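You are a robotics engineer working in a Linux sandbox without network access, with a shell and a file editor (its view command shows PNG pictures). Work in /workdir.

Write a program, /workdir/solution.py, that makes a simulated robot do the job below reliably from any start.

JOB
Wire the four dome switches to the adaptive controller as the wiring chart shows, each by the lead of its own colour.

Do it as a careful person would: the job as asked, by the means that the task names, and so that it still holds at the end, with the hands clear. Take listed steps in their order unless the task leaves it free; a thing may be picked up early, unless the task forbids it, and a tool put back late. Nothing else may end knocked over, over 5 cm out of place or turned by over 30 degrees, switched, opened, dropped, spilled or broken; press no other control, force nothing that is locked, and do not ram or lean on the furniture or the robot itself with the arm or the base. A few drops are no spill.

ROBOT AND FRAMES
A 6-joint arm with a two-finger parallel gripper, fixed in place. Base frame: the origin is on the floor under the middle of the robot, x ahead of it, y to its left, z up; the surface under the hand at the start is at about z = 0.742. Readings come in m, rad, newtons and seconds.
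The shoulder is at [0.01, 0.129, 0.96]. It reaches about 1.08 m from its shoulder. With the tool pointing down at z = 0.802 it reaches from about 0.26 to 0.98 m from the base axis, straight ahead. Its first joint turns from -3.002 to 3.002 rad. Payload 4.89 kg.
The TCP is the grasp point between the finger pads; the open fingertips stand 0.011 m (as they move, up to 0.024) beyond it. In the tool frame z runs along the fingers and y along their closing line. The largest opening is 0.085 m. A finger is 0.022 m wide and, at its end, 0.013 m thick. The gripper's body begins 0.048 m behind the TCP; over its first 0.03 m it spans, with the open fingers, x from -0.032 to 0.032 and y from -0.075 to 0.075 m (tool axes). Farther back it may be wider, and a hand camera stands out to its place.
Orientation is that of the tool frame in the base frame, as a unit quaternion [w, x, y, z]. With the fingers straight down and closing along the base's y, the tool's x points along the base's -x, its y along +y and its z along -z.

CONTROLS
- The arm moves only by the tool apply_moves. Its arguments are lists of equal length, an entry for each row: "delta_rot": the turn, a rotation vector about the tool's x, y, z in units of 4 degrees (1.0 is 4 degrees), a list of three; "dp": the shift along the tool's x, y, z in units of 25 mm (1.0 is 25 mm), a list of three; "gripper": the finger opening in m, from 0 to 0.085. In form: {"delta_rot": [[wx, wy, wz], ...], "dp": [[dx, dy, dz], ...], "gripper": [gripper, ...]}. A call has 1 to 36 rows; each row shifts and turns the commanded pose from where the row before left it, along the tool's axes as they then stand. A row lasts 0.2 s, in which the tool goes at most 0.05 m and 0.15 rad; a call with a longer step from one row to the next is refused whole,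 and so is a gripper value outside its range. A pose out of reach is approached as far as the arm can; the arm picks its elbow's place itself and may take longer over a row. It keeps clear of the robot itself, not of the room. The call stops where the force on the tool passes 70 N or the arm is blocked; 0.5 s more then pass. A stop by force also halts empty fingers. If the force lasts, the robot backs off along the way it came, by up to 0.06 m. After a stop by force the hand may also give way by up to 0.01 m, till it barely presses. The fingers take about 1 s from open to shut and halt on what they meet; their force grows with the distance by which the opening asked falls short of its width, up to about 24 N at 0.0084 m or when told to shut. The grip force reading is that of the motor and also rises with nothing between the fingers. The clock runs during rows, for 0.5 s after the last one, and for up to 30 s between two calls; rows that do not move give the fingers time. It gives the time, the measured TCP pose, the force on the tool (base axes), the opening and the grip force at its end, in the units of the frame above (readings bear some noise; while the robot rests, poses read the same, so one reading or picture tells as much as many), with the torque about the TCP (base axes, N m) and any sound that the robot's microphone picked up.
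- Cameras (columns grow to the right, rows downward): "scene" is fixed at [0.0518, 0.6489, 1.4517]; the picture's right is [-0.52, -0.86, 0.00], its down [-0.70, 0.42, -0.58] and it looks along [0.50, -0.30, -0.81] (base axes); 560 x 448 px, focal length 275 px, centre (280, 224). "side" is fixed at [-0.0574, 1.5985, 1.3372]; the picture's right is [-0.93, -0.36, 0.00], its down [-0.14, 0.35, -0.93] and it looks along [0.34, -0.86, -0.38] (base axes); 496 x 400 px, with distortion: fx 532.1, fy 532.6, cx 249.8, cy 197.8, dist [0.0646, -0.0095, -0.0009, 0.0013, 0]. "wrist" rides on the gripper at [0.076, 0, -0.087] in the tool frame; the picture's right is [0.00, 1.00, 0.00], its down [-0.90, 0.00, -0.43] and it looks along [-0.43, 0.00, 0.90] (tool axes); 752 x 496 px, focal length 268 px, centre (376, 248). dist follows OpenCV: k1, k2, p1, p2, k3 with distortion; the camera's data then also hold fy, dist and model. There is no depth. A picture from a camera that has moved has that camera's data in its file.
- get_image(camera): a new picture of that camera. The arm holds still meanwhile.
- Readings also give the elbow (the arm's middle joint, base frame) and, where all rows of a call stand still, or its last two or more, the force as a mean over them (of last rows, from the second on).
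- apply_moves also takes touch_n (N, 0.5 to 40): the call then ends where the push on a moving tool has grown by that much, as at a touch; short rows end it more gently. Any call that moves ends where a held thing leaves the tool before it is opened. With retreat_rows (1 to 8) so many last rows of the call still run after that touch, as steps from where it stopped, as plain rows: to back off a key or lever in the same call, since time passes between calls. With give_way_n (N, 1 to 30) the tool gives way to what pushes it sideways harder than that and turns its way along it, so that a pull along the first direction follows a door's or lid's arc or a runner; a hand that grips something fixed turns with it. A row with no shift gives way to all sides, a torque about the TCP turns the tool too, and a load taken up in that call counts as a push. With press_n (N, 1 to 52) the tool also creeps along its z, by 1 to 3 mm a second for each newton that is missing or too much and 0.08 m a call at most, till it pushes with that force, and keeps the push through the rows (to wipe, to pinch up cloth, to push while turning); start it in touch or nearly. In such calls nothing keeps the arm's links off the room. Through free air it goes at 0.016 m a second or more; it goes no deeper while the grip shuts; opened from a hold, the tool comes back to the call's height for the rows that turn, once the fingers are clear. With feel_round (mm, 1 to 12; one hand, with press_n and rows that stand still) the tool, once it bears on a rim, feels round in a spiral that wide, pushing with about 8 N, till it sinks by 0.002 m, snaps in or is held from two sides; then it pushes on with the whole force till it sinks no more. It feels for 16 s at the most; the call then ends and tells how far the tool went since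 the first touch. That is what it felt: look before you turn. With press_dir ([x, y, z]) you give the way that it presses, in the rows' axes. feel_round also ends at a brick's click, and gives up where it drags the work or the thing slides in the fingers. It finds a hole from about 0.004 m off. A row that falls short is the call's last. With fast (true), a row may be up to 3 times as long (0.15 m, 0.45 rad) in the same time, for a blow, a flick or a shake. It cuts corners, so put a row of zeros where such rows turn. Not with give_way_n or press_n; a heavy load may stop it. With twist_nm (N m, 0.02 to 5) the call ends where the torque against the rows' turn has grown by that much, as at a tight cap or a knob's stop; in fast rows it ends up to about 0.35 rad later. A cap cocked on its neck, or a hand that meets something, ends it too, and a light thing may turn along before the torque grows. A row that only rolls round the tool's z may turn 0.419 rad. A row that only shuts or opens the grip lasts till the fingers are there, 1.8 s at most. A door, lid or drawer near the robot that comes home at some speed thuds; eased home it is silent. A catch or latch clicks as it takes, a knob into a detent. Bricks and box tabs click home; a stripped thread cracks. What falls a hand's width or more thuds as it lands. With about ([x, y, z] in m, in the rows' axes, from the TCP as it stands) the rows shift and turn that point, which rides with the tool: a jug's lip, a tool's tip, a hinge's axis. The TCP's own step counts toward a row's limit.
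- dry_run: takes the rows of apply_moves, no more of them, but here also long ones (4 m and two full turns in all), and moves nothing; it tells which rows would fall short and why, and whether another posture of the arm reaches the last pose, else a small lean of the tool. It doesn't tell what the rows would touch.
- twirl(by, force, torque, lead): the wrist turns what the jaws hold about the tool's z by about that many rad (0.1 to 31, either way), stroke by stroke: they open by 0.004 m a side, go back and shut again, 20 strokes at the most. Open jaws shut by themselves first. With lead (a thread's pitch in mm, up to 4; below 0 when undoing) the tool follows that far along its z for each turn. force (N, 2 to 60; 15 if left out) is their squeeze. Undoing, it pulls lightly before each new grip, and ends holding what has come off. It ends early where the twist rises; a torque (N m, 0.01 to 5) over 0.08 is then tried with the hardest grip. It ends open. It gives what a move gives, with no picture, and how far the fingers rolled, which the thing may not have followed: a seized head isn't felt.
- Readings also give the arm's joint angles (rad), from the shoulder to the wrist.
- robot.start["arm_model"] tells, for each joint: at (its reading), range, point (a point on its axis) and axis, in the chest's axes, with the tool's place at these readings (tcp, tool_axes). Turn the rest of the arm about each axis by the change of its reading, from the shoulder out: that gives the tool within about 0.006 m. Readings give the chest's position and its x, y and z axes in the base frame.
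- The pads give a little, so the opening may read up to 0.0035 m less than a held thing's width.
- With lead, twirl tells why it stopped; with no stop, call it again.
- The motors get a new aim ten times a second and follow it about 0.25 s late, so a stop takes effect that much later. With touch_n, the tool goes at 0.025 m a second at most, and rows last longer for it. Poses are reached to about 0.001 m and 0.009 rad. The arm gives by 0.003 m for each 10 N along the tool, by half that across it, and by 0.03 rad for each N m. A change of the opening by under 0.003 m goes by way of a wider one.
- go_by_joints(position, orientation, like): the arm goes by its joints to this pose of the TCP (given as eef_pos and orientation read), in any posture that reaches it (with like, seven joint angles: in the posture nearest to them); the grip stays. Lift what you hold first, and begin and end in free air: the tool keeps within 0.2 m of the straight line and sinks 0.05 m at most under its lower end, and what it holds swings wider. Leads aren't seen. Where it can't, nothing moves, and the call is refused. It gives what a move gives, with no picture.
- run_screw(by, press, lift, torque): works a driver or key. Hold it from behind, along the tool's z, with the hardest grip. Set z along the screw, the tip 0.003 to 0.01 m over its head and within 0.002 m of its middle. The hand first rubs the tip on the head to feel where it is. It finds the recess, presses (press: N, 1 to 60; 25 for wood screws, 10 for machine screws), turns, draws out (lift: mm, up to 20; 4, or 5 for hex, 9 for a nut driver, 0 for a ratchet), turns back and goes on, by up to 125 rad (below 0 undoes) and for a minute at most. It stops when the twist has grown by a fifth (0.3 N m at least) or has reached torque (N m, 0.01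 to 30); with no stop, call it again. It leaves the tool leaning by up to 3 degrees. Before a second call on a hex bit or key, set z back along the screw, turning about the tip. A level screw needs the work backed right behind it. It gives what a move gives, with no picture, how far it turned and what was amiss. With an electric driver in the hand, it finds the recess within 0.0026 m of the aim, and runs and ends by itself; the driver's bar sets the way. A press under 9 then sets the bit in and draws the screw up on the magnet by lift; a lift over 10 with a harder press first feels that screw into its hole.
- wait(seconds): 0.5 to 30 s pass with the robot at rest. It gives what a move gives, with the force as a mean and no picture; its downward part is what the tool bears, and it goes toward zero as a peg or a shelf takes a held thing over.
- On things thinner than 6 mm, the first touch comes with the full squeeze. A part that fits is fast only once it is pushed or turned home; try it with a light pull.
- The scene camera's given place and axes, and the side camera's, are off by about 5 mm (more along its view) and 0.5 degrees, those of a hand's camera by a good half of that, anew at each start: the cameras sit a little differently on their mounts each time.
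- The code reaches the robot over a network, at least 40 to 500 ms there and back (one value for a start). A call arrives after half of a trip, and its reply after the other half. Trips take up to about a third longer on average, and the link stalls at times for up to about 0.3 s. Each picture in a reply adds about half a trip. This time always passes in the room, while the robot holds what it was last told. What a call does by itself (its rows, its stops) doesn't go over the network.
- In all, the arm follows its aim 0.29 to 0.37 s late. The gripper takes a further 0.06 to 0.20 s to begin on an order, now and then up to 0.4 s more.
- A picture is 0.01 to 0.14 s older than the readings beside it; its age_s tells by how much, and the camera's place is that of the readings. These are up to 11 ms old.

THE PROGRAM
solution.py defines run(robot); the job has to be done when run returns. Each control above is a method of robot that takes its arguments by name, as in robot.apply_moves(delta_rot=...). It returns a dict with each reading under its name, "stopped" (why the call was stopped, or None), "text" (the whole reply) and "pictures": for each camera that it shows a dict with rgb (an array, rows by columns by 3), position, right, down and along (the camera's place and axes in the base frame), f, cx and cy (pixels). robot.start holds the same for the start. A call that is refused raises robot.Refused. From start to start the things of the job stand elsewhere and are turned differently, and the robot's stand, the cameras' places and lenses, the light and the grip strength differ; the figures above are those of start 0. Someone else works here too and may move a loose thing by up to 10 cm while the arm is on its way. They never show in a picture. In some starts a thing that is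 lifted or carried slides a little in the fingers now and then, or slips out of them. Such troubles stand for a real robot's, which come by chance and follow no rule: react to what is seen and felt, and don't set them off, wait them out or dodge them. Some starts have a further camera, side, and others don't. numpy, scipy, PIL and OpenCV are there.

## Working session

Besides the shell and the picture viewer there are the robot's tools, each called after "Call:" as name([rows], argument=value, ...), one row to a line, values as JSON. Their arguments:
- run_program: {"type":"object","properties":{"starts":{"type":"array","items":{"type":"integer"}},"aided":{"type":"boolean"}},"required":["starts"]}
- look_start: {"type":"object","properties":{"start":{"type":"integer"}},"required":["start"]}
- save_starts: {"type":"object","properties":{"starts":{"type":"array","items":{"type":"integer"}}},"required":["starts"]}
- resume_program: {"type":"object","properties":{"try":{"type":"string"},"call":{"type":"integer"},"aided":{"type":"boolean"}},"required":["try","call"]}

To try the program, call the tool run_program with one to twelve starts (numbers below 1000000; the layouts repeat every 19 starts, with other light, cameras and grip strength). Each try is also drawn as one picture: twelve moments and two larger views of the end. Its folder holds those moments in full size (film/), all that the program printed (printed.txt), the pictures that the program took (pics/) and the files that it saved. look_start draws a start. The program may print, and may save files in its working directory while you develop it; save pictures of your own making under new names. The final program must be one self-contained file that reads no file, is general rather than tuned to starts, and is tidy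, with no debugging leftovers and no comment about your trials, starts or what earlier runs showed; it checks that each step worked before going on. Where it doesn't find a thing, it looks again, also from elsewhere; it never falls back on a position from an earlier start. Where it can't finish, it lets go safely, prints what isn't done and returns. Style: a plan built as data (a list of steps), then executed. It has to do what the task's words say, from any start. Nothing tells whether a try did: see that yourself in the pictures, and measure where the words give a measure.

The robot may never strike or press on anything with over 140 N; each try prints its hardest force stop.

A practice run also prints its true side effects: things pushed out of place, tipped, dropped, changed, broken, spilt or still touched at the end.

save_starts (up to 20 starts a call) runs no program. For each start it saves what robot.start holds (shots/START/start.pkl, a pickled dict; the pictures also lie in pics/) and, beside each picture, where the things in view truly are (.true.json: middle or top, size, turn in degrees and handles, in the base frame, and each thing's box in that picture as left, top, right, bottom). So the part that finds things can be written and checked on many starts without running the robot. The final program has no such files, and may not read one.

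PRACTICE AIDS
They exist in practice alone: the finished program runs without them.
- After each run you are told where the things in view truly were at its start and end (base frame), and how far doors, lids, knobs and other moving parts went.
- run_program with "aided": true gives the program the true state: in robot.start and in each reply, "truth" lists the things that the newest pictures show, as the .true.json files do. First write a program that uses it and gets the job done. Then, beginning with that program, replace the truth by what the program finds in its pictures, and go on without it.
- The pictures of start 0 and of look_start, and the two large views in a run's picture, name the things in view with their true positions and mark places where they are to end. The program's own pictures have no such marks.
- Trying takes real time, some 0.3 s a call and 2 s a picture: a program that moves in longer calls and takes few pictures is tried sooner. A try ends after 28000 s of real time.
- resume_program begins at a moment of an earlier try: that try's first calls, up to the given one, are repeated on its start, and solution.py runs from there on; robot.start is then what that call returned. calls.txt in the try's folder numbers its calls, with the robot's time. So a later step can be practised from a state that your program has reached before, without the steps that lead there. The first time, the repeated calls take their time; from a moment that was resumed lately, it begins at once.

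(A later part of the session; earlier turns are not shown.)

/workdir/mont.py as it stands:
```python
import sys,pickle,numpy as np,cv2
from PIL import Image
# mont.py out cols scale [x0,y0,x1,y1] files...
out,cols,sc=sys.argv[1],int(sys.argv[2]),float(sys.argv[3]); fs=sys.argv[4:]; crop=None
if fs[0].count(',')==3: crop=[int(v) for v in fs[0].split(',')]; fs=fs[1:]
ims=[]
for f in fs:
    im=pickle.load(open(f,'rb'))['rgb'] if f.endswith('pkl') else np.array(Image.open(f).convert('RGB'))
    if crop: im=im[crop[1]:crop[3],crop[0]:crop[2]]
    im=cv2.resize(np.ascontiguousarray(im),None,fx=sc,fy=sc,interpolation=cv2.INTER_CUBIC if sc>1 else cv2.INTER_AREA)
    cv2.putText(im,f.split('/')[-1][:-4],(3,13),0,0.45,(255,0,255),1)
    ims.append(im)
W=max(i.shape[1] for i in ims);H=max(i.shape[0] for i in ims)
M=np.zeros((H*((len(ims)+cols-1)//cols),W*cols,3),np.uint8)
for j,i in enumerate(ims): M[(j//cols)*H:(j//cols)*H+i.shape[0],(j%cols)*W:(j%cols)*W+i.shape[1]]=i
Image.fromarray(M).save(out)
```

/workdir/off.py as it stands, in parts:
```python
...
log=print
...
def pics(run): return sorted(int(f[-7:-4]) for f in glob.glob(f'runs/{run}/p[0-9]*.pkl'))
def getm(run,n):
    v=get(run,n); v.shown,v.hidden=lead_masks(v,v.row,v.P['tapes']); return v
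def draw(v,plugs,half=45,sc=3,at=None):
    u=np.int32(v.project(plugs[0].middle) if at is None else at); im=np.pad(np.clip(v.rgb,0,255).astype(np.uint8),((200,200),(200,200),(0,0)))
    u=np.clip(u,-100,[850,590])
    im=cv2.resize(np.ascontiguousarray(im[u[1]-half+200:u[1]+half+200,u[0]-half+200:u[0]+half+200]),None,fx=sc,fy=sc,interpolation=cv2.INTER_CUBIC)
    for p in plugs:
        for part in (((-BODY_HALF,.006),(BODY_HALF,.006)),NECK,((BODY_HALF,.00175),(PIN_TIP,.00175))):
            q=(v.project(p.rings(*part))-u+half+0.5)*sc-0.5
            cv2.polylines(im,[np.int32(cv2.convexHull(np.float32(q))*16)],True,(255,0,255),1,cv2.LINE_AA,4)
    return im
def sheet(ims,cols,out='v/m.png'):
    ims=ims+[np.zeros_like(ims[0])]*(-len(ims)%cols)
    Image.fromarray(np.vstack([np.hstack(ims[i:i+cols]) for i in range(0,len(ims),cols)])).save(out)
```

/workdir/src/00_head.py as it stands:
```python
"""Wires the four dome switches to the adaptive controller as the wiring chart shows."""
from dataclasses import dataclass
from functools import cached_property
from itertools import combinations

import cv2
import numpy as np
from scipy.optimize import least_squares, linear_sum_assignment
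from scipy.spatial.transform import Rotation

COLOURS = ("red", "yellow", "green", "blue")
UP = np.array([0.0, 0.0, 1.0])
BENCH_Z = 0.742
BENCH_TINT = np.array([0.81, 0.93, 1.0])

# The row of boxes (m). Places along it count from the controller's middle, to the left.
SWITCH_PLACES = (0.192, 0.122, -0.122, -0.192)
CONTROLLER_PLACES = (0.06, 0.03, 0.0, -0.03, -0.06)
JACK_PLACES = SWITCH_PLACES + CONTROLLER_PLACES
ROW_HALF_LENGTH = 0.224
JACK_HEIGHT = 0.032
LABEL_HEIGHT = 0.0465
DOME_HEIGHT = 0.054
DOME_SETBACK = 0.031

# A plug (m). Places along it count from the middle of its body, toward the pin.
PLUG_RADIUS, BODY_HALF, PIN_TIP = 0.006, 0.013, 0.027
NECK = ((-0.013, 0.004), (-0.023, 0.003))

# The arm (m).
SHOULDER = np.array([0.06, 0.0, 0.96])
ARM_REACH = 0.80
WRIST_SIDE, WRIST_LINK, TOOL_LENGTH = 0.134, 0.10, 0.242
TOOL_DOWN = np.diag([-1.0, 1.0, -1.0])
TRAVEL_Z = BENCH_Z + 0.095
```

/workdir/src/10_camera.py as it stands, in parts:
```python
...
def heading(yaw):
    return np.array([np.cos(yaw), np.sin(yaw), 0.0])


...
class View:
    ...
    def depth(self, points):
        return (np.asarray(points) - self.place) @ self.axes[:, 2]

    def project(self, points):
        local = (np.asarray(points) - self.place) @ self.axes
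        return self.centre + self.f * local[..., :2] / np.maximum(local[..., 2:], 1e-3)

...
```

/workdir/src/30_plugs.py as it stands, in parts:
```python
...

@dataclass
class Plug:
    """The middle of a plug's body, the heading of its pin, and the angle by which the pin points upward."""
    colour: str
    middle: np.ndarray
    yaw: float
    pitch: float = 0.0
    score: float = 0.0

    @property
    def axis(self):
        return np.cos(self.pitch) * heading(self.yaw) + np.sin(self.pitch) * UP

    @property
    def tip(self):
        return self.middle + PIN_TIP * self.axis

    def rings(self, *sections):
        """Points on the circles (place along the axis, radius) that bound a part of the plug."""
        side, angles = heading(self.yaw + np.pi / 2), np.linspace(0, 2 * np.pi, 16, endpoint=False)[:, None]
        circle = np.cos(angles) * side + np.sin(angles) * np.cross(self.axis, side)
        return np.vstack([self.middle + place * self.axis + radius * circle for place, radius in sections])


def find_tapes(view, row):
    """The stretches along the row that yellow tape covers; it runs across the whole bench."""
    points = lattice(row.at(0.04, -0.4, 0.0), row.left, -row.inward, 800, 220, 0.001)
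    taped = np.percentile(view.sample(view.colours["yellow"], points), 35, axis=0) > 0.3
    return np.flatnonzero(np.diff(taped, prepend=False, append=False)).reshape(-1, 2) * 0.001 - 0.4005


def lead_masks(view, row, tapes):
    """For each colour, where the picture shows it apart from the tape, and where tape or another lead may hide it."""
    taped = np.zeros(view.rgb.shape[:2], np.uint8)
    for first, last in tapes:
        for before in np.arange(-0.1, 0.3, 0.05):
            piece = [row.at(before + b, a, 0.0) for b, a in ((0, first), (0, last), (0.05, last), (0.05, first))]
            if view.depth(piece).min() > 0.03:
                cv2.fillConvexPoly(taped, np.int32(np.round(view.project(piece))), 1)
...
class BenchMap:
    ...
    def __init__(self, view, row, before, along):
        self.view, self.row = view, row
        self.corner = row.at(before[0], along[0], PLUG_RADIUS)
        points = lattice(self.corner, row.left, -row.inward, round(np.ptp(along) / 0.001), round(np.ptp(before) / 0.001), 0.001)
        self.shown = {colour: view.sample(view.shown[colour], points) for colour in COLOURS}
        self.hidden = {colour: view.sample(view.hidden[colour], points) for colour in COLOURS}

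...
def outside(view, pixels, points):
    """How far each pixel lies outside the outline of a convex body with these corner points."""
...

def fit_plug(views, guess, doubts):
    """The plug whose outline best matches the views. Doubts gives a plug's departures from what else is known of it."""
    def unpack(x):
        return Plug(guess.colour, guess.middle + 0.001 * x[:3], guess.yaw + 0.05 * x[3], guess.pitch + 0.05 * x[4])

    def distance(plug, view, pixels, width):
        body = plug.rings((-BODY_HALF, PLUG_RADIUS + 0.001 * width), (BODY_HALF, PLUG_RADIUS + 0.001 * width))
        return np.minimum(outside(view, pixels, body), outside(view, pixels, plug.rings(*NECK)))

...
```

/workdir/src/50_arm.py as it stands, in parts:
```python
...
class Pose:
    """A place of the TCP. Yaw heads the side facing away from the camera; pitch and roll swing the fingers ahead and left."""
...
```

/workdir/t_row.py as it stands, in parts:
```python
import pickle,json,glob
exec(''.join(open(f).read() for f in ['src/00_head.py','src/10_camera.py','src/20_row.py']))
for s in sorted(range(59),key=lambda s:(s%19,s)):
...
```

Call:
run_program(starts=[2,3], aided=true)

```text
start 2: the program ran to its end; ended at 366 s after 264 calls; force stops 0; side effects: none; picture: runs/012_start2/film.png
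truly, at the start (base frame, m): green lead middle [0.364, 0.588, 0.745]; green plug middle [0.411, 0.776, 0.748], turned -85.0 degrees; green plug middle [0.307, 0.404, 0.748], turned -167.0 degrees; red lead middle [0.348, 0.552, 0.744]; red plug middle [0.351, 0.744, 0.748], turned -108.0 degrees; red plug middle [0.341, 0.36, 0.748], turned -86.0 degrees; blue lead middle [0.369, 0.422, 0.744]; blue plug middle [0.409, 0.612, 0.748], turned -99.0 degrees; blue plug middle [0.328, 0.232, 0.748], turned -88.0 degrees; yellow lead middle [0.472, 0.469, 0.744]; yellow plug middle [0.466, 0.662, 0.748], turned -112.0 degrees; yellow plug middle [0.477, 0.275, 0.748], turned -65.0 degrees; encoder roller middle [0.556, 0.147, 0.76], turned -90.0 degrees; encoder roller middle [0.556, 0.096, 0.76], turned -90.0 degrees; brass idler roller middle [0.55, 0.045, 0.76], turned -90.0 degrees; blue screwdriver middle [0.385, 0.14, 0.757], turned 0.0 degrees
truly, at the end (base frame, m): green lead middle [0.368, 0.586, 0.746]; green plug middle [0.412, 0.775, 0.748], turned -25.0 degrees; green plug middle [0.307, 0.404, 0.748], turned -178.0 degrees; red lead middle [0.417, 0.517, 0.759]; red plug middle [0.513, 0.597, 0.774], turned 175.0 degrees; red plug middle [0.513, 0.415, 0.774], turned 155.0 degrees; blue lead middle [0.369, 0.422, 0.744]; blue plug middle [0.409, 0.612, 0.748], turned -107.0 degrees; blue plug middle [0.328, 0.232, 0.748], turned -88.0 degrees; yellow lead middle [0.472, 0.469, 0.744]; yellow plug middle [0.466, 0.662, 0.748], turned -112.0 degrees; yellow plug middle [0.477, 0.275, 0.748], turned -65.0 degrees; wiring chart middle [0.783, 0.454, 0.875], turned -88.0 degrees; green arcade button middle [0.514, 0.791, 0.759], turned 90.0 degrees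; white arcade button middle [0.577, 0.791, 0.759], turned 90.0 degrees; encoder roller middle [0.556, 0.147, 0.76], turned -90.0 degrees

start 3: the program ran to its end; ended at 361 s after 264 calls; force stops 0; side effects: none; picture: runs/012_start3/film.png
truly, at the start (base frame, m): green lead middle [0.349, 0.617, 0.744]; green plug middle [0.344, 0.811, 0.748], turned -84.0 degrees; green plug middle [0.353, 0.423, 0.748], turned -91.0 degrees; red lead middle [0.415, 0.631, 0.744]; red plug middle [0.415, 0.825, 0.748], turned -100.0 degrees; red plug middle [0.414, 0.437, 0.748], turned -85.0 degrees; blue lead middle [0.501, 0.654, 0.744]; blue plug middle [0.54, 0.844, 0.748], turned -114.0 degrees; blue plug middle [0.46, 0.464, 0.748], turned -87.0 degrees; yellow lead middle [0.495, 0.543, 0.745]; yellow plug middle [0.489, 0.737, 0.748], turned 12.0 degrees; yellow plug middle [0.498, 0.349, 0.748], turned -37.0 degrees; blue screwdriver middle [0.435, 0.29, 0.757], turned 0.0 degrees; trackball housing middle [0.445, 0.17, 0.762], turned -90.0 degrees; encoder roller middle [0.606, 0.246, 0.76], turned -90.0 degrees; brass idler roller middle [0.6, 0.195, 0.76], turned -90.0 degrees
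truly, at the end (base frame, m): green lead middle [0.349, 0.617, 0.744]; green plug middle [0.344, 0.811, 0.748], turned -84.0 degrees; green plug middle [0.353, 0.423, 0.748], turned -91.0 degrees; red lead middle [0.468, 0.666, 0.757]; red plug middle [0.563, 0.747, 0.774], turned 113.0 degrees; red plug middle [0.563, 0.565, 0.774], turned 175.0 degrees; blue lead middle [0.501, 0.654, 0.744]; blue plug middle [0.54, 0.844, 0.748], turned -114.0 degrees; blue plug middle [0.46, 0.464, 0.748], turned -87.0 degrees; yellow lead middle [0.495, 0.543, 0.745]; yellow plug middle [0.489, 0.737, 0.748], turned 12.0 degrees; yellow plug middle [0.498, 0.349, 0.748], turned -37.0 degrees; wiring chart middle [0.835, 0.688, 0.875], turned -87.0 degrees; green arcade button middle [0.564, 0.941, 0.759], turned 90.0 degrees; white arcade button middle [0.627, 0.941, 0.759], turned 90.0 degrees; encoder roller middle [0.606, 0.297, 0.76], turned -90.0 degrees
```

```bash
cd /workdir && for r in 2 3; do grep -E "TEST|^depth|^off|heard|^jacks" runs/012_start$r/log.txt | cut -c1-170; done; tail -12 runs/012_start2/log.txt | cut -c1-150; python3 - <<'E'
import os
exec(open('off.py').read())
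a,b=pics('012_start2'),pics('012_start3'); print(a)
os.system(f"python3 mont.py v/m.png 2 1 runs/012_start2/p{a[-2]:03d}.pkl runs/012_start2/p{a[-1]:03d}.pkl runs/012_start3/p{b[-2]:03d}.pkl runs/012_start3/p{b[-3]:03d}.pkl")
E
```

```text
jacks [5 5 5 5 7 7 8 8 7] 0.14 [-0.0031  0.0009  0.0042 -0.0029  0.003   0.0013] [0.5228 0.4747 0.7425] 0.0014
off [-8.89931524e-05  0.00000000e+00  1.94998536e-02]
TEST 0 0 start err [-0.4 -0.2] depth 7.5 [ 0.3 -0.8] [-2.7  0.8 -3.1] False
TEST 1 0 start err [0.9 0. ] depth 7.5 [ 0.5 -0.8] [-2.1 -3.  -1.4] False
TEST -1 0 start err [-1.3 -0.2] depth 2.5 [-0.9 -0.4] [-1.2  1.4 -0.3] True
TEST 0 1 start err [0.1 1.2] depth 7.3 [ 0.4 -0.7] [-2.8  1.2 -3.6] False
TEST 0 -1 start err [-0.  -1.2] depth 7.5 [ 0.1 -1. ] [-2.   1.5  0.9] False
TEST 2 0 start err [ 2.2 -0.2] depth 7.2 [ 0.7 -0.9] [-2.8 -4.2 -1.9] False
TEST -2 0 start err [-1.9  0.4] depth 1.2 [-2.2 -0.5] [-0.7  0.4 -1.1] True
TEST 0 2 start err [-0.2  1.9] depth 2.1 [-0.1  0. ] [-1.7  0.6 -1.6] True
TEST 0 -2 start err [ 0.4 -1.8] depth 3.1 [ 0.3 -1.1] [ 0.9  1.8 -0.4] True
TEST 3 0 start err [3.1 0.4] depth 1.6 [ 3.3 -0.1] [-1.3  0.6 -1.2] True
TEST -3 0 start err [-4.  -0.3] depth 1.1 [-3.3 -0.5] [-0.4  0.4  0.5] True
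TEST 0 3 start err [-0.   3.3] depth 1.0 [-0.3  3.3] [-1.7  1.   0.6] True
TEST 0 -3 start err [-0.4 -3. ] depth 1.3 [-0.1 -2.5] [-0.6  0.3  0.7] True
TEST 4 0 start err [3.7 0.4] depth 1.0 [ 4.6 -0.1] [-1.1 -1.1  0.1] True
TEST 0 4 start err [-0.2  4.3] depth 1.1 [0.2 4.1] [-0.8 -0.5  0.3] True
TEST 0 -4 start err [ 0.1 -2.9] depth 1.5 [-0.  -3.7] [-1.9  1.  -0.2] True
  #131 t=192.9 rows=14 {'touch_n': 16} p=[0.5111, 0.4151, 0.7936] F=[-2.1, 0.4, 1.0] w=0.0118 stopped in row 14: the force on the tool changed by as much as was asked; th
depth 15.2
off [0.00037854 0.         0.01860117]
TEST 0 0 start err [ 0.3 -0.4] depth 7.2 [ 0.6 -0.4] [-2.   0.8  0.4] False
TEST 1 0 start err [1.3 0.4] depth 7.6 [ 0.5 -0.6] [-2.3 -1.6 -1.8] False
TEST -1 0 start err [-1.2  0.4] depth 4.8 [-0.1 -0.4] [ 1.1  1.6 -0.5] True
TEST 0 1 start err [-0.  1.] depth 7.6 [ 0.2 -0.2] [-2.2  0.6 -4. ] False
TEST 0 -1 start err [ 0.4 -1. ] depth 7.4 [ 0.2 -0.5] [-2.6 -1.  -0.2] False
TEST 2 0 start err [ 1.9 -0.7] depth 1.7 [ 1.4 -0.9] [-1.  -0.2  0.9] True
TEST -2 0 start err [-2.6  0.3] depth 1.0 [-1.4 -0.2] [-1.6  0.7  0.1] True
TEST 0 2 start err [0.8 2.2] depth 1.2 [0.2 1.2] [-0.2 -0.3 -2. ] True
TEST 0 -2 start err [-0.1 -2.6] depth 0.8 [-0.3 -2.8] [-1.6  0.6  0. ] True
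TEST 3 0 start err [ 3.2 -0.2] depth 0.7 [ 3.5 -0.2] [-2.1 -0.1 -0.2] True
TEST -3 0 start err [-2.7 -0.1] depth 0.7 [-2.3 -0.5] [-2.2  0.3 -1.3] True
TEST 0 3 start err [0.3 2.5] depth 0.9 [-0.   2.9] [-0.7  0.4  0.2] True
TEST 0 -3 start err [ 0.3 -2.6] depth 0.9 [ 0.4 -2.9] [-2.   0.1  0.3] True
TEST 4 0 start err [3.5 0.3] depth 0.8 [4.4 0.2] [-1.4  0.3  0.2] True
TEST 0 4 start err [0.1 4. ] depth 0.5 [-0.1  3.8] [-1.  -0.3  0.5] True
TEST 0 -4 start err [-0.  -4.1] depth 0.6 [-0.1 -4.1] [-0.4 -0.6 -0.2] True
  #254 t=355.8 rows=15 {'touch_n': 16} p=[0.5103, 0.597, 0.7926] F=[-1.5, 0.5, 1.2] w=0.0119 stopped in row 15: the force on the tool changed by as much as was asked; the
depth 14.4
jacks [5 5 5 5 7 8 8 8 7] 0.16 [ 0.0009  0.0006 -0.0055 -0.0025 -0.0056  0.0014] [0.5746 0.6257 0.7421] 0.0005
off [-0.00080737  0.          0.01849401]
TEST 0 0 start err [0.9 0.7] depth 5.7 [-0.3 -0. ] [-0.1  0.  -0.5] True
TEST 1 0 start err [ 1.  -0.3] depth -1.3 [ 0.8 -0.7] [ 0.2 -1.3 -0.2] True
TEST -1 0 start err [-1.1  0.4] depth 5.9 [-1.  -0.5] [-4.1 -1.   0.7] False
TEST 0 1 start err [-0.7  0.4] depth 6.8 [-0.9 -0.1] [0.2 0.3 0.4] True
TEST 0 -1 start err [ 0.3 -0.7] depth 0.7 [-0.5 -0.6] [ 0.2 -0.8 -0.4] True
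TEST 2 0 start err [2.1 0.5] depth -1.9 [ 2.5 -0.2] [-1.3  0.2 -0.5] True
TEST -2 0 start err [-2.1 -0.2] depth -0.8 [-2.1 -1.2] [-1.   0.8  2.1] True
TEST 0 2 start err [0.3 2.1] depth -0.3 [-0.4  0.6] [ 0.3 -0.3 -2.2] True
TEST 0 -2 start err [ 0.  -2.7] depth -1.8 [-0.5 -2.7] [-2.3 -0.5  0.1] True
TEST 3 0 start err [ 3.3 -0. ] depth -1.8 [3.7 0.1] [-1.3 -0.9  0.1] True
TEST -3 0 start err [-3.2 -0.1] depth -1.5 [-3.2 -0.5] [-2.6 -0.9 -0.5] True
TEST 0 3 start err [-0.4  2.6] depth -1.8 [-0.1  2.8] [-1.4  0.9 -0.4] True
TEST 0 -3 start err [-0.4 -3.5] depth -1.7 [-0.5 -3.6] [-1.7  0.4 -1.2] True
TEST 4 0 start err [3.8 0.1] depth -1.9 [4.7 0.1] [-1.5 -0.3 -0.5] True
TEST 0 4 start err [0.  3.9] depth -1.8 [-0.2  4. ] [-1.5 -0.1 -0.2] True
TEST 0 -4 start err [-0.1 -4.3] depth -1.9 [-0.5 -3.9] [-1.3  1.3 -0.8] True
  #137 t=193.6 rows=15 {'touch_n': 16} p=[0.5591, 0.5652, 0.7926] F=[-0.8, -3.8, -0.4] w=0.0122 stopped in row 13: the force on the tool changed by as much as was asked; 
depth 12.3
off [-0.00042379  0.          0.0188976 ]
TEST 0 0 start err [ 0.3 -0.1] depth 6.9 [-0.5 -0.1] [-2.9 -0.4  1.8] False
TEST 1 0 start err [0.6 0.3] depth 6.8 [-0.2  0.1] [-3.7 -2.3  0.2] False
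TEST -1 0 start err [-0.4 -0.7] depth 7.1 [-0.5 -0.1] [-3.2  1.1  2.6] False
TEST 0 1 start err [0.  0.7] depth 7.0 [-0.6 -0.1] [-3.5 -0.1 -2.5] False
TEST 0 -1 start err [-0.3 -0.8] depth 7.1 [-0.4 -0.2] [-3.7 -1.4  2.8] False
TEST 2 0 start err [ 2.3 -0.1] depth -0.4 [ 2.9 -0.5] [-1.1  0.  -0.2] True
TEST -2 0 start err [-1.8 -0.3] depth 7.1 [-0.8 -0.2] [0.2 0.7 0.4] True
TEST 0 2 start err [-0.1  2. ] depth -0.2 [1.3 1.8] [-0.3 -0.6 -0.7] True
TEST 0 -2 start err [-0.3 -2.2] depth 6.8 [-0.7 -0.2] [-3.1 -0.6  3.8] False
TEST 3 0 start err [ 3.2 -0. ] depth -0.3 [ 2.6 -0.2] [-2.1  0.7 -0.9] True
TEST -3 0 start err [-3.1  0.3] depth 1.0 [-1.5 -0. ] [-0.2  1.6 -0.8] True
TEST 0 3 start err [-0.4  3.1] depth -0.1 [0.1 3.2] [-1.8  0.3  0.1] True
TEST 0 -3 start err [-0.1 -3.4] depth -0.5 [-0.2 -2.9] [-1.   0.1  0. ] True
TEST 4 0 start err [ 4.4 -0.9] depth -0.7 [ 4.4 -1.2] [-1.2  0.  -0.4] True
TEST 0 4 start err [0.6 3.5] depth -0.7 [0.2 4.4] [-1.6 -0.1 -0.1] True
TEST 0 -4 start err [-0.6 -4. ] depth -0.3 [-0.7 -4. ] [-1.8 -0.7 -0.1] True
  #254 t=349.7 rows=15 {'touch_n': 16} p=[0.5606, 0.747, 0.793] F=[-0.8, -0.7, -0.6] w=0.0122 stopped in row 14: the force on the tool changed by as much as was asked; th
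depth 13.7
  #254 t=355.8 rows=15 {'touch_n': 16} p=[0.5103, 0.597, 0.7926] F=[-1.5, 0.5, 1.2] w=0.0119 stopped in row 15: the force on the tool changed by as mu
depth 14.4
  #255 picture
  #256 t=357.6 rows=4  p=[0.5103, 0.5969, 0.7926] F=[2.84, 1.67, -1.02] w=0.0119  
  #257 t=359.1 rows=3  p=[0.5091, 0.5967, 0.7927] F=[0.69, 0.31, 0.06] w=0.0178  
  #258 picture
  #259 t=361.3 rows=6  p=[0.5091, 0.5976, 0.8368] F=[-0.3, -0.6, -0.1] w=0.0178  
  #260 picture
  #261 t=363.7 rows=7  p=[0.465, 0.495, 0.9992] F=[-0.68, -1.08, 0.33] w=0.0852  
  #262 picture
  #263 t=365.8 rows=6  p=[0.4686, 0.475, 0.863] F=[0.44, -0.14, 0.06] w=0.0852  
  #264 picture
[2, 4, 6, 9, 12, 15, 18, 21, 24, 27, 28, 30, 32, 38, 40, 85, 92, 96, 103, 110, 117, 124, 130, 132, 135, 137, 139, 141, 143, 149, 151, 207, 214, 221, 227, 234, 241, 248, 253, 255, 258, 260, 262, 264]
```

View /workdir/v/m.png

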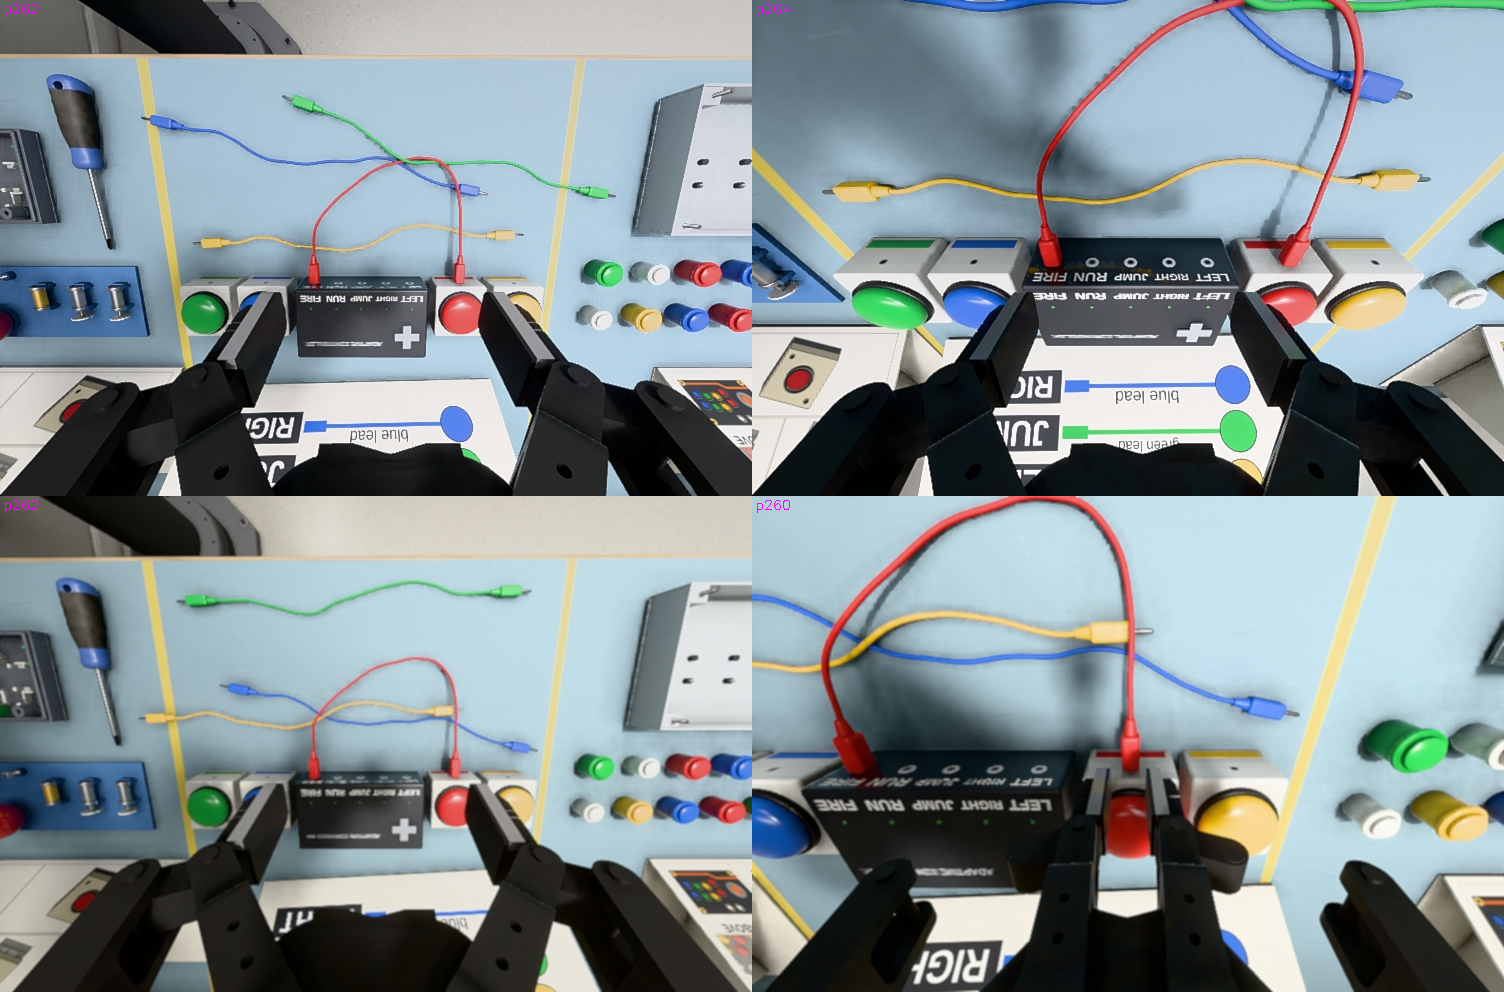

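```bash
cd /workdir && grep -c snap runs/012_start*/log.txt; grep -E "^plug|snap" runs/012_start*/log.txt | cut -c1-60,150-260; python3 - <<'E'
import os
exec(open('off.py').read())
a,b=pics('012_start2'),pics('012_start3'); print(b)
f=[f"runs/012_start2/p{n:03d}.pkl" for n in (38,40,130,132,149,151,253,255)]+[f"runs/012_start3/p{b[i]:03d}.pkl" for i in (13,14,22,23,29,30,38,39)]
os.system("python3 mont.py v/m.png 8 2.2 336,225,416,385 "+" ".join(f))
E
```

```text
runs/012_start2/log.txt:2
runs/012_start3/log.txt:2
runs/012_start2/log.txt:plug Plug(colour='red', middle=arrayt64(0.022601993678174673), score=np.float64(0.9640933572710951))
runs/012_start2/log.txt:  #131 t=192.9 rows=14 {'touch_n': 1 the tool changed by as much as was asked; the commanded po ['heard: snap']
runs/012_start2/log.txt:plug Plug(colour='red', middle=arrayt64(0.03151920127733122), score=np.float64(0.9657738095238095))
runs/012_start2/log.txt:  #254 t=355.8 rows=15 {'touch_n': 1the tool changed by as much as was asked; the commanded po ['heard: snap']
runs/012_start3/log.txt:plug Plug(colour='red', middle=arrayat64(0.0413602594941244), score=np.float64(0.9647078135259357))
runs/012_start3/log.txt:  #137 t=193.6 rows=15 {'touch_n': 1on the tool changed by as much as was asked; the commanded po ['heard: snap']
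runs/012_start3/log.txt:plug Plug(colour='red', middle=arrayt64(0.038245095996318416), score=np.float64(0.9721739130434782))
runs/012_start3/log.txt:  #254 t=349.7 rows=15 {'touch_n': 1 the tool changed by as much as was asked; the commanded po ['heard: snap']
[2, 4, 6, 9, 12, 15, 18, 21, 24, 27, 28, 30, 32, 40, 42, 94, 99, 106, 113, 117, 123, 130, 136, 138, 141, 143, 145, 147, 149, 157, 159, 205, 212, 219, 226, 233, 240, 247, 253, 255, 258, 260, 262, 264]
```

View /workdir/v/m.png

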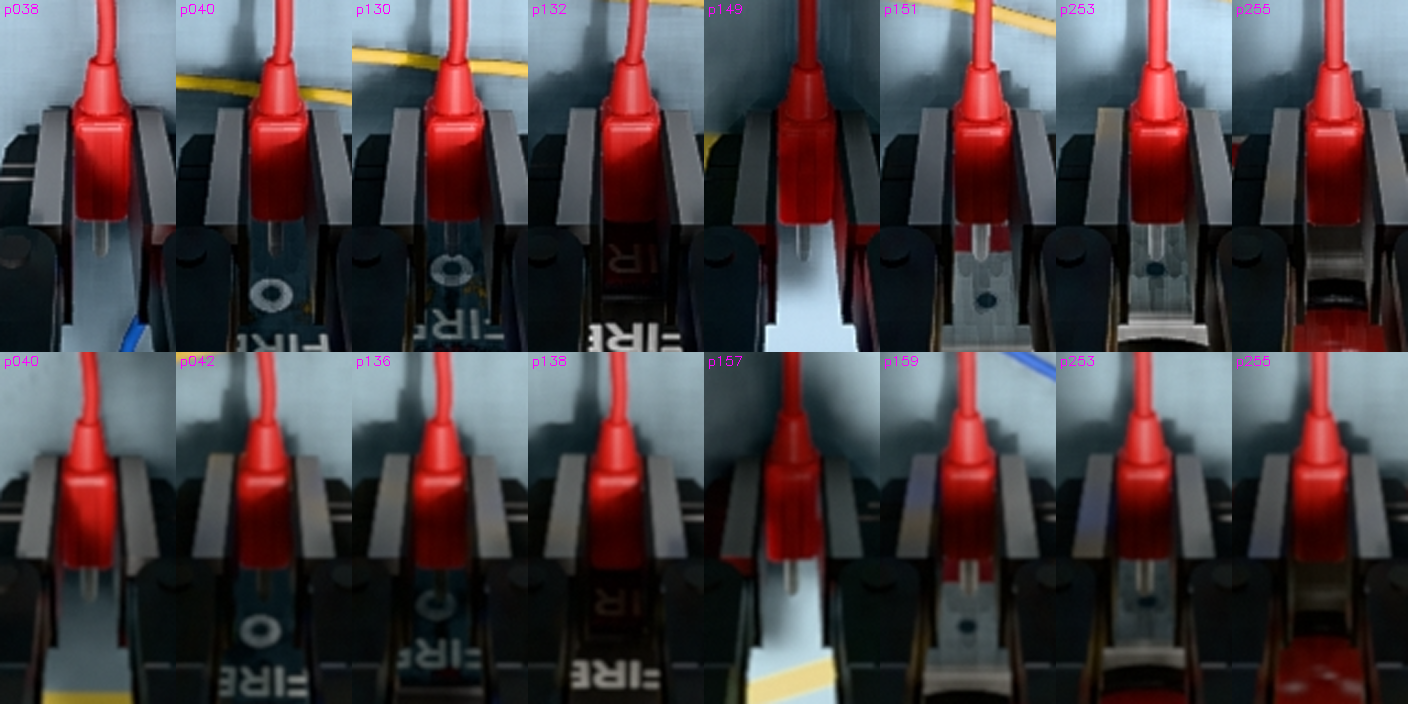

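```bash
cd /workdir && python3 - <<'E'
s=open('src/30_plugs.py').read()
a=s.index('@dataclass\nclass Plug'); b=s.index('def find_tapes')
s=s[:a]+'''@dataclass
class Plug:
    """The middle of a plug's body, the heading of its pin, the angle by which the pin points upward, and its roll."""
    colour: str
    middle: np.ndarray
    yaw: float
    pitch: float = 0.0
    roll: float = 0.0
    score: float = 0.0

    @property
    def axes(self):
        return Rotation.from_euler("ZYX", [self.yaw, -self.pitch, self.roll]).as_matrix()

    @property
    def axis(self):
        return np.cos(self.pitch) * heading(self.yaw) + np.sin(self.pitch) * UP

    @property
    def tip(self):
        return self.middle + PIN_TIP * self.axis

    def place(self, shape):
        return self.middle + shape @ self.axes.T


def cone(*sections):
    """Points on the circles (place along the plug, radius) that bound a round part."""
    angles = np.linspace(0, 2 * np.pi, 16, endpoint=False)
    return np.array([(place, radius * np.cos(a), radius * np.sin(a)) for place, radius in sections for a in angles])


BODY_SHAPE = np.array([signs * ([BODY_HALF, PLUG_HALF, PLUG_HALF] - CHAMFER * (1 - axis))
                       for signs in product((-1, 1), repeat=3) for axis in np.eye(3)])
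NECK_SHAPE, CABLE_FAN = cone(*NECK), cone((-0.023, 0.005), (-0.05, 0.01))


'''+s[b:]
a=s.index('def fit_plug')
s=s[:a]+'''def outside_plug(view, pixels, plug):
    return np.minimum(*(outside(view, pixels, plug.place(shape)) for shape in (BODY_SHAPE, NECK_SHAPE)))


def plug_window(view, plug):
    """The pixels on and around a plug that nothing hides, and how far each shows its colour."""
    scale = view.f / max(view.depth(plug.middle), 0.05)
    cells = np.int32(view.project(plug.middle)) + np.argwhere(np.ones((round(0.06 * scale),) * 2)) - round(0.03 * scale)
    cells = cells[((cells >= 0) & (cells < view.rgb.shape[1::-1])).all(axis=1)]
    cells = cells[(outside_plug(view, cells, plug) < 0.004 * scale) & (outside(view, cells, plug.place(CABLE_FAN)) > 0)]
    cells = cells[view.hidden[plug.colour][cells[:, 1], cells[:, 0]] == 0]
    return cells, view.shown[plug.colour][cells[:, 1], cells[:, 0]]


def fit_plug(views, guess, doubts):
    """The plug whose outline best matches the views. Doubts gives a plug's departures from what else is known of it."""
    def unpack(x):
        return Plug(guess.colour, guess.middle + 0.001 * x[:3], *([guess.yaw, guess.pitch, guess.roll] + x[3:6] * [0.05, 0.05, 0.2]))

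    def misfit(x, windows):
        plug = unpack(x)
        parts = [(0.5 - 0.5 * np.tanh(outside_plug(view, cells, plug) - x[6]) - seen) / 0.4
                 for view, (cells, seen) in zip(views, windows)]
        return np.concatenate(parts + [[x[6] / 0.4], doubts(plug)])

    x = np.zeros(7)
    for _ in range(3):
        windows = [plug_window(view, unpack(x)) for view in views]
        if min(len(cells) for cells, _ in windows) < 150:
            return replace(guess, score=0.0)
        result = least_squares(misfit, x, args=(windows,), loss="soft_l1", max_nfev=12, xtol=1e-3)
        x = result.x
    wrong = np.abs(result.fun[:sum(len(cells) for cells, _ in windows)]) > 1.25
    plug = replace(unpack(x), score=1.0 - 2.5 * wrong.mean())
    plug.extra = (x[6], result.cost)
    return plug
'''
s=s.replace('PLUG_RADIUS','PLUG_HALF')
open('src/30_plugs.py','w').write(s)
s=open('src/00_head.py').read()
s=s.replace("PLUG_RADIUS, BODY_HALF, PIN_TIP = 0.006, 0.013, 0.027","PLUG_HALF, BODY_HALF, CHAMFER, PIN_TIP = 0.006, 0.013, 0.001, 0.027")
s=s.replace("import dataclass","import dataclass, replace").replace("import combinations","import combinations, product")
open('src/00_head.py','w').write(s)
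s=open('off.py').read()
s=s.replace("for part in (((-BODY_HALF,.006),(BODY_HALF,.006)),NECK,((BODY_HALF,.00175),(PIN_TIP,.00175))):","for part in (BODY_SHAPE,NECK_SHAPE,cone((BODY_HALF,.00175),(PIN_TIP,.00175))):").replace("p.rings(*part)","p.place(part)")
open('off.py','w').write(s)
E
cat > t_fit.py <<'E'
exec(open('off.py').read())
import time,ast
def lying(plug): return [(plug.middle[2] - BENCH_Z - PLUG_HALF) / 0.01, plug.pitch / 0.3, plug.roll/1.0]
D=[]
for r in ('011_start7','011_start12','011_start8','011_start1'):
    for l in open(f'runs/{r}/log.txt'):
        if not l.startswith('plug'): continue
        m=re.match(r'plug (\w+) (\d+) (\[.*\]) (\S+)',l); c,n,mid,yaw=m[1],int(m[2]),np.array(ast.literal_eval(m[3])),float(m[4])
        vs=[getm(r,n-2),getm(r,n)]
        if np.linalg.norm((vs[1].P['pose'][0]-mid)[:2])>0.005: continue
        T=min([np.array(t['centre']) for v in vs for t in v.P['truth'] if t['name']==c+' plug'],key=lambda x:np.linalg.norm(x-mid))
        if T[2]>0.7485: continue
        D.append((vs,Plug(c,mid,yaw),T))
H=[getm('012_start2',n) for n in (38,130,149,253)]+[getm('012_start3',n) for n in (40,136,157,253)]
def inhand(v):
    pose=Pose(v.P['pose'][0],*v.P['pose'][1]); off=np.array([0,0,0.019])
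    g=Plug('red',pose.place+pose.axes@off,pose.yaw,pose.pitch)
    d=lambda p: np.r_[(pose.axes.T@(p.middle-pose.place)-off)/[0.003,0.001,0.002],(p.yaw-g.yaw)/0.02,(p.pitch-g.pitch)/0.1,p.roll/0.05]
    p=fit_plug([v],g,d); return p,pose
for BH,CH,NK in ((0.013,0.001,((-0.013, 0.004), (-0.023, 0.003))),(0.013,0.0015,((-0.013, 0.0042), (-0.023, 0.0027))),(0.013,0.0007,((-0.013, 0.0042), (-0.023, 0.0027))),(0.013,0.001,((-0.013, 0.0045), (-0.023, 0.0026))),(0.013,0.001,((-0.013, 0.0042), (-0.024, 0.0026)))):
    BODY_SHAPE = np.array([signs * ([BH, PLUG_HALF, PLUG_HALF] - CH * (1 - axis)) for signs in product((-1, 1), repeat=3) for axis in np.eye(3)]); NECK_SHAPE=cone(*NK)
    R=[]
    for vs,g,T in D[::2]:
        p=fit_plug(vs,g,lying); d=(p.middle+0.002*p.axis-T)*1000
        R.append([d@heading(p.yaw),d[0],d[2],p.pitch*100,p.roll,*p.extra])
    print(BH,CH,NK,'\n  ',np.mean(R,0).round(2),np.std(R,0).round(2))
    R=[]
    for v in H:
        p,pose=inhand(v); R.append([*(pose.axes.T@(p.middle-pose.place)*1000),(p.pitch-pose.pitch)*100,(pose.axes.T@(p.tip-pose.place)*1000)[2],*p.extra])
    print('  ',np.mean(R,0).round(2),np.std(R,0).round(2))
E
python3 t_fit.py
```

```text
0.013 0.001 ((-0.013, 0.004), (-0.023, 0.003)) 
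   [  0.17  -0.47  -0.19  -1.66   0.    -0.41 121.36] [ 0.73  0.8   0.3   1.79  0.11  0.24 55.31]
   [-4.89  0.44 24.46  8.57 22.41  1.3  80.88] [ 2.91  0.82  4.27 32.31  8.06  0.51 39.3 ]
0.013 0.0015 ((-0.013, 0.0042), (-0.023, 0.0027)) 
   [ 1.7000e-01 -5.1000e-01 -2.0000e-02 -4.5000e-01  0.0000e+00 -1.9000e-01
  1.0523e+02] [ 0.75  0.8   0.27  1.42  0.09  0.24 53.99]
   [-3.22  0.4  22.41 12.91 19.15  1.15 79.75] [ 2.23  0.76  2.56 27.71  7.01  0.4  43.91]
0.013 0.0007 ((-0.013, 0.0042), (-0.023, 0.0027)) 
   [ 1.0000e-01 -4.6000e-01 -2.5000e-01 -1.1100e+00  0.0000e+00 -5.1000e-01
  1.3656e+02] [ 0.72  0.81  0.34  2.31  0.13  0.26 57.46]
   [-7.89  0.54 28.97 17.01 24.64  1.7  83.  ] [ 3.59  0.68  5.34 29.45  9.21  0.49 33.41]
0.013 0.001 ((-0.013, 0.0045), (-0.023, 0.0026)) 
   [  0.12  -0.48  -0.13  -0.37   0.    -0.42 117.6 ] [ 0.74  0.81  0.29  1.83  0.12  0.24 55.52]
   [-5.86  0.46 25.96 11.69 23.03  1.47 78.41] [ 3.56  0.78  5.07 30.07  7.38  0.49 39.69]
0.013 0.001 ((-0.013, 0.0042), (-0.024, 0.0026)) 
   [  0.13  -0.48  -0.17  -1.02   0.    -0.4  122.87] [ 0.74  0.81  0.3   1.86  0.11  0.24 56.15]
   [-5.66  0.47 25.73 11.37 22.88  1.45 80.76] [ 2.86  0.77  4.07 28.93  7.79  0.48 39.09]
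```

```bash
cd /workdir && sed -i 's/0.006, 0.013, 0.001, 0.027/0.006, 0.013, 0.0015, 0.027/; s/NECK = .*/NECK = ((-0.013, 0.0042), (-0.023, 0.0027))/' src/00_head.py && cat > t_hand.py <<'E'
exec(open('off.py').read())
H=[getm('012_start2',n) for n in (38,130,149,253)]+[getm('012_start3',n) for n in (40,136,157,253)]
A,B=[],[]
for v in H:
    pose=Pose(v.P['pose'][0],*v.P['pose'][1]); off=np.array([0,0,0.019])
    g=Plug('red',pose.place+pose.axes@off,pose.yaw,pose.pitch)
    A.append(draw(v,[g],45,2)); v.rgb=np.dstack([v.shown['red']*255]*3); B.append(draw(v,[g],45,2))
sheet(A+B,8)
E
python3 t_hand.py
```

```text
(no output)
```

View /workdir/v/m.png

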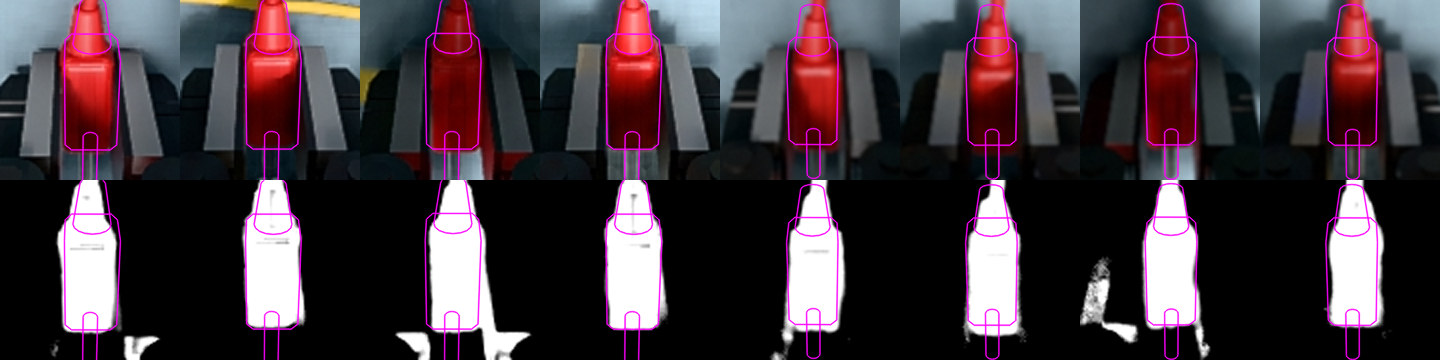

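```bash
cd /workdir && cat > t_hand.py <<'E'
exec(open('off.py').read())
np.set_printoptions(suppress=True,linewidth=150)
H=[getm('012_start2',n) for n in (38,40,130,149,151,253)]+[getm('012_start3',n) for n in (40,42,136,157,159,253)]
A=[]
for v in H:
    pose=Pose(v.P['pose'][0],*v.P['pose'][1]); off=np.array([0,0,0.019])
    g=Plug('red',pose.place+pose.axes@off,pose.yaw,pose.pitch)
    for side in (1,-1):
        pts=pose.place+np.array(list(product((-0.03,0.011),(side*0.0035,side*0.02),(0.012,0.024))))@pose.axes.T
        cv2.fillConvexPoly(v.hidden['red'],cv2.convexHull(np.int32(np.round(v.project(pts)))),1)
    d=lambda p: np.r_[(pose.axes.T@(p.middle-pose.place)-off)/[0.002,0.0005,0.001],(p.yaw-g.yaw)/0.01,(p.pitch-g.pitch)/0.04,p.roll/0.01]
    p=fit_plug([v],g,d)
    print(np.round([*(pose.axes.T@(p.middle-pose.place)*1000),(p.pitch-pose.pitch)*100,*(pose.axes.T@(p.tip-pose.place)*1000),*p.extra,p.score],1))
    v.rgb[v.hidden['red']>0]*=0.3
    A.append(draw(v,[p],55,2))
sheet(A,6)
E
python3 t_hand.py
```

```text
[ -1.4  -1.1  19.3  -4.8 -28.3  -1.   20.6   0.3  12.4   1. ]
[  1.3  -0.6  19.1   1.6 -25.7  -0.5  18.6   0.4  11.    1. ]
[  0.9  -0.6  19.    1.7 -26.1  -0.6  18.6   0.7  10.3   1. ]
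[ -0.4   0.9  18.7   0.5 -27.4   0.9  18.5   0.6   5.1   1. ]
[ -1.   -0.3  19.9  -6.1 -28.   -0.3  21.5   1.   46.3   1. ]
[  0.4  -0.1  18.9   0.5 -26.6  -0.1  18.8   0.7   9.9   1. ]
[ -1.5   0.8  18.6   0.8 -28.5   0.7  18.4   0.2   7.1   1. ]
[ -2.1   0.6  18.3   1.4 -29.1   0.5  17.9   0.9   7.5   1. ]
[ -1.9   0.5  18.2   1.8 -28.9   0.5  17.8   1.1   6.7   1. ]
[ -0.9  -0.1  19.3  -3.4 -27.9  -0.1  20.3   0.4  10.6   1. ]
[ -0.6   1.   18.7   0.6 -27.6   1.   18.5   0.7  44.6   1. ]
[ -0.7   1.2  19.4  -6.  -27.7   1.3  21.    1.   12.6   1. ]
```

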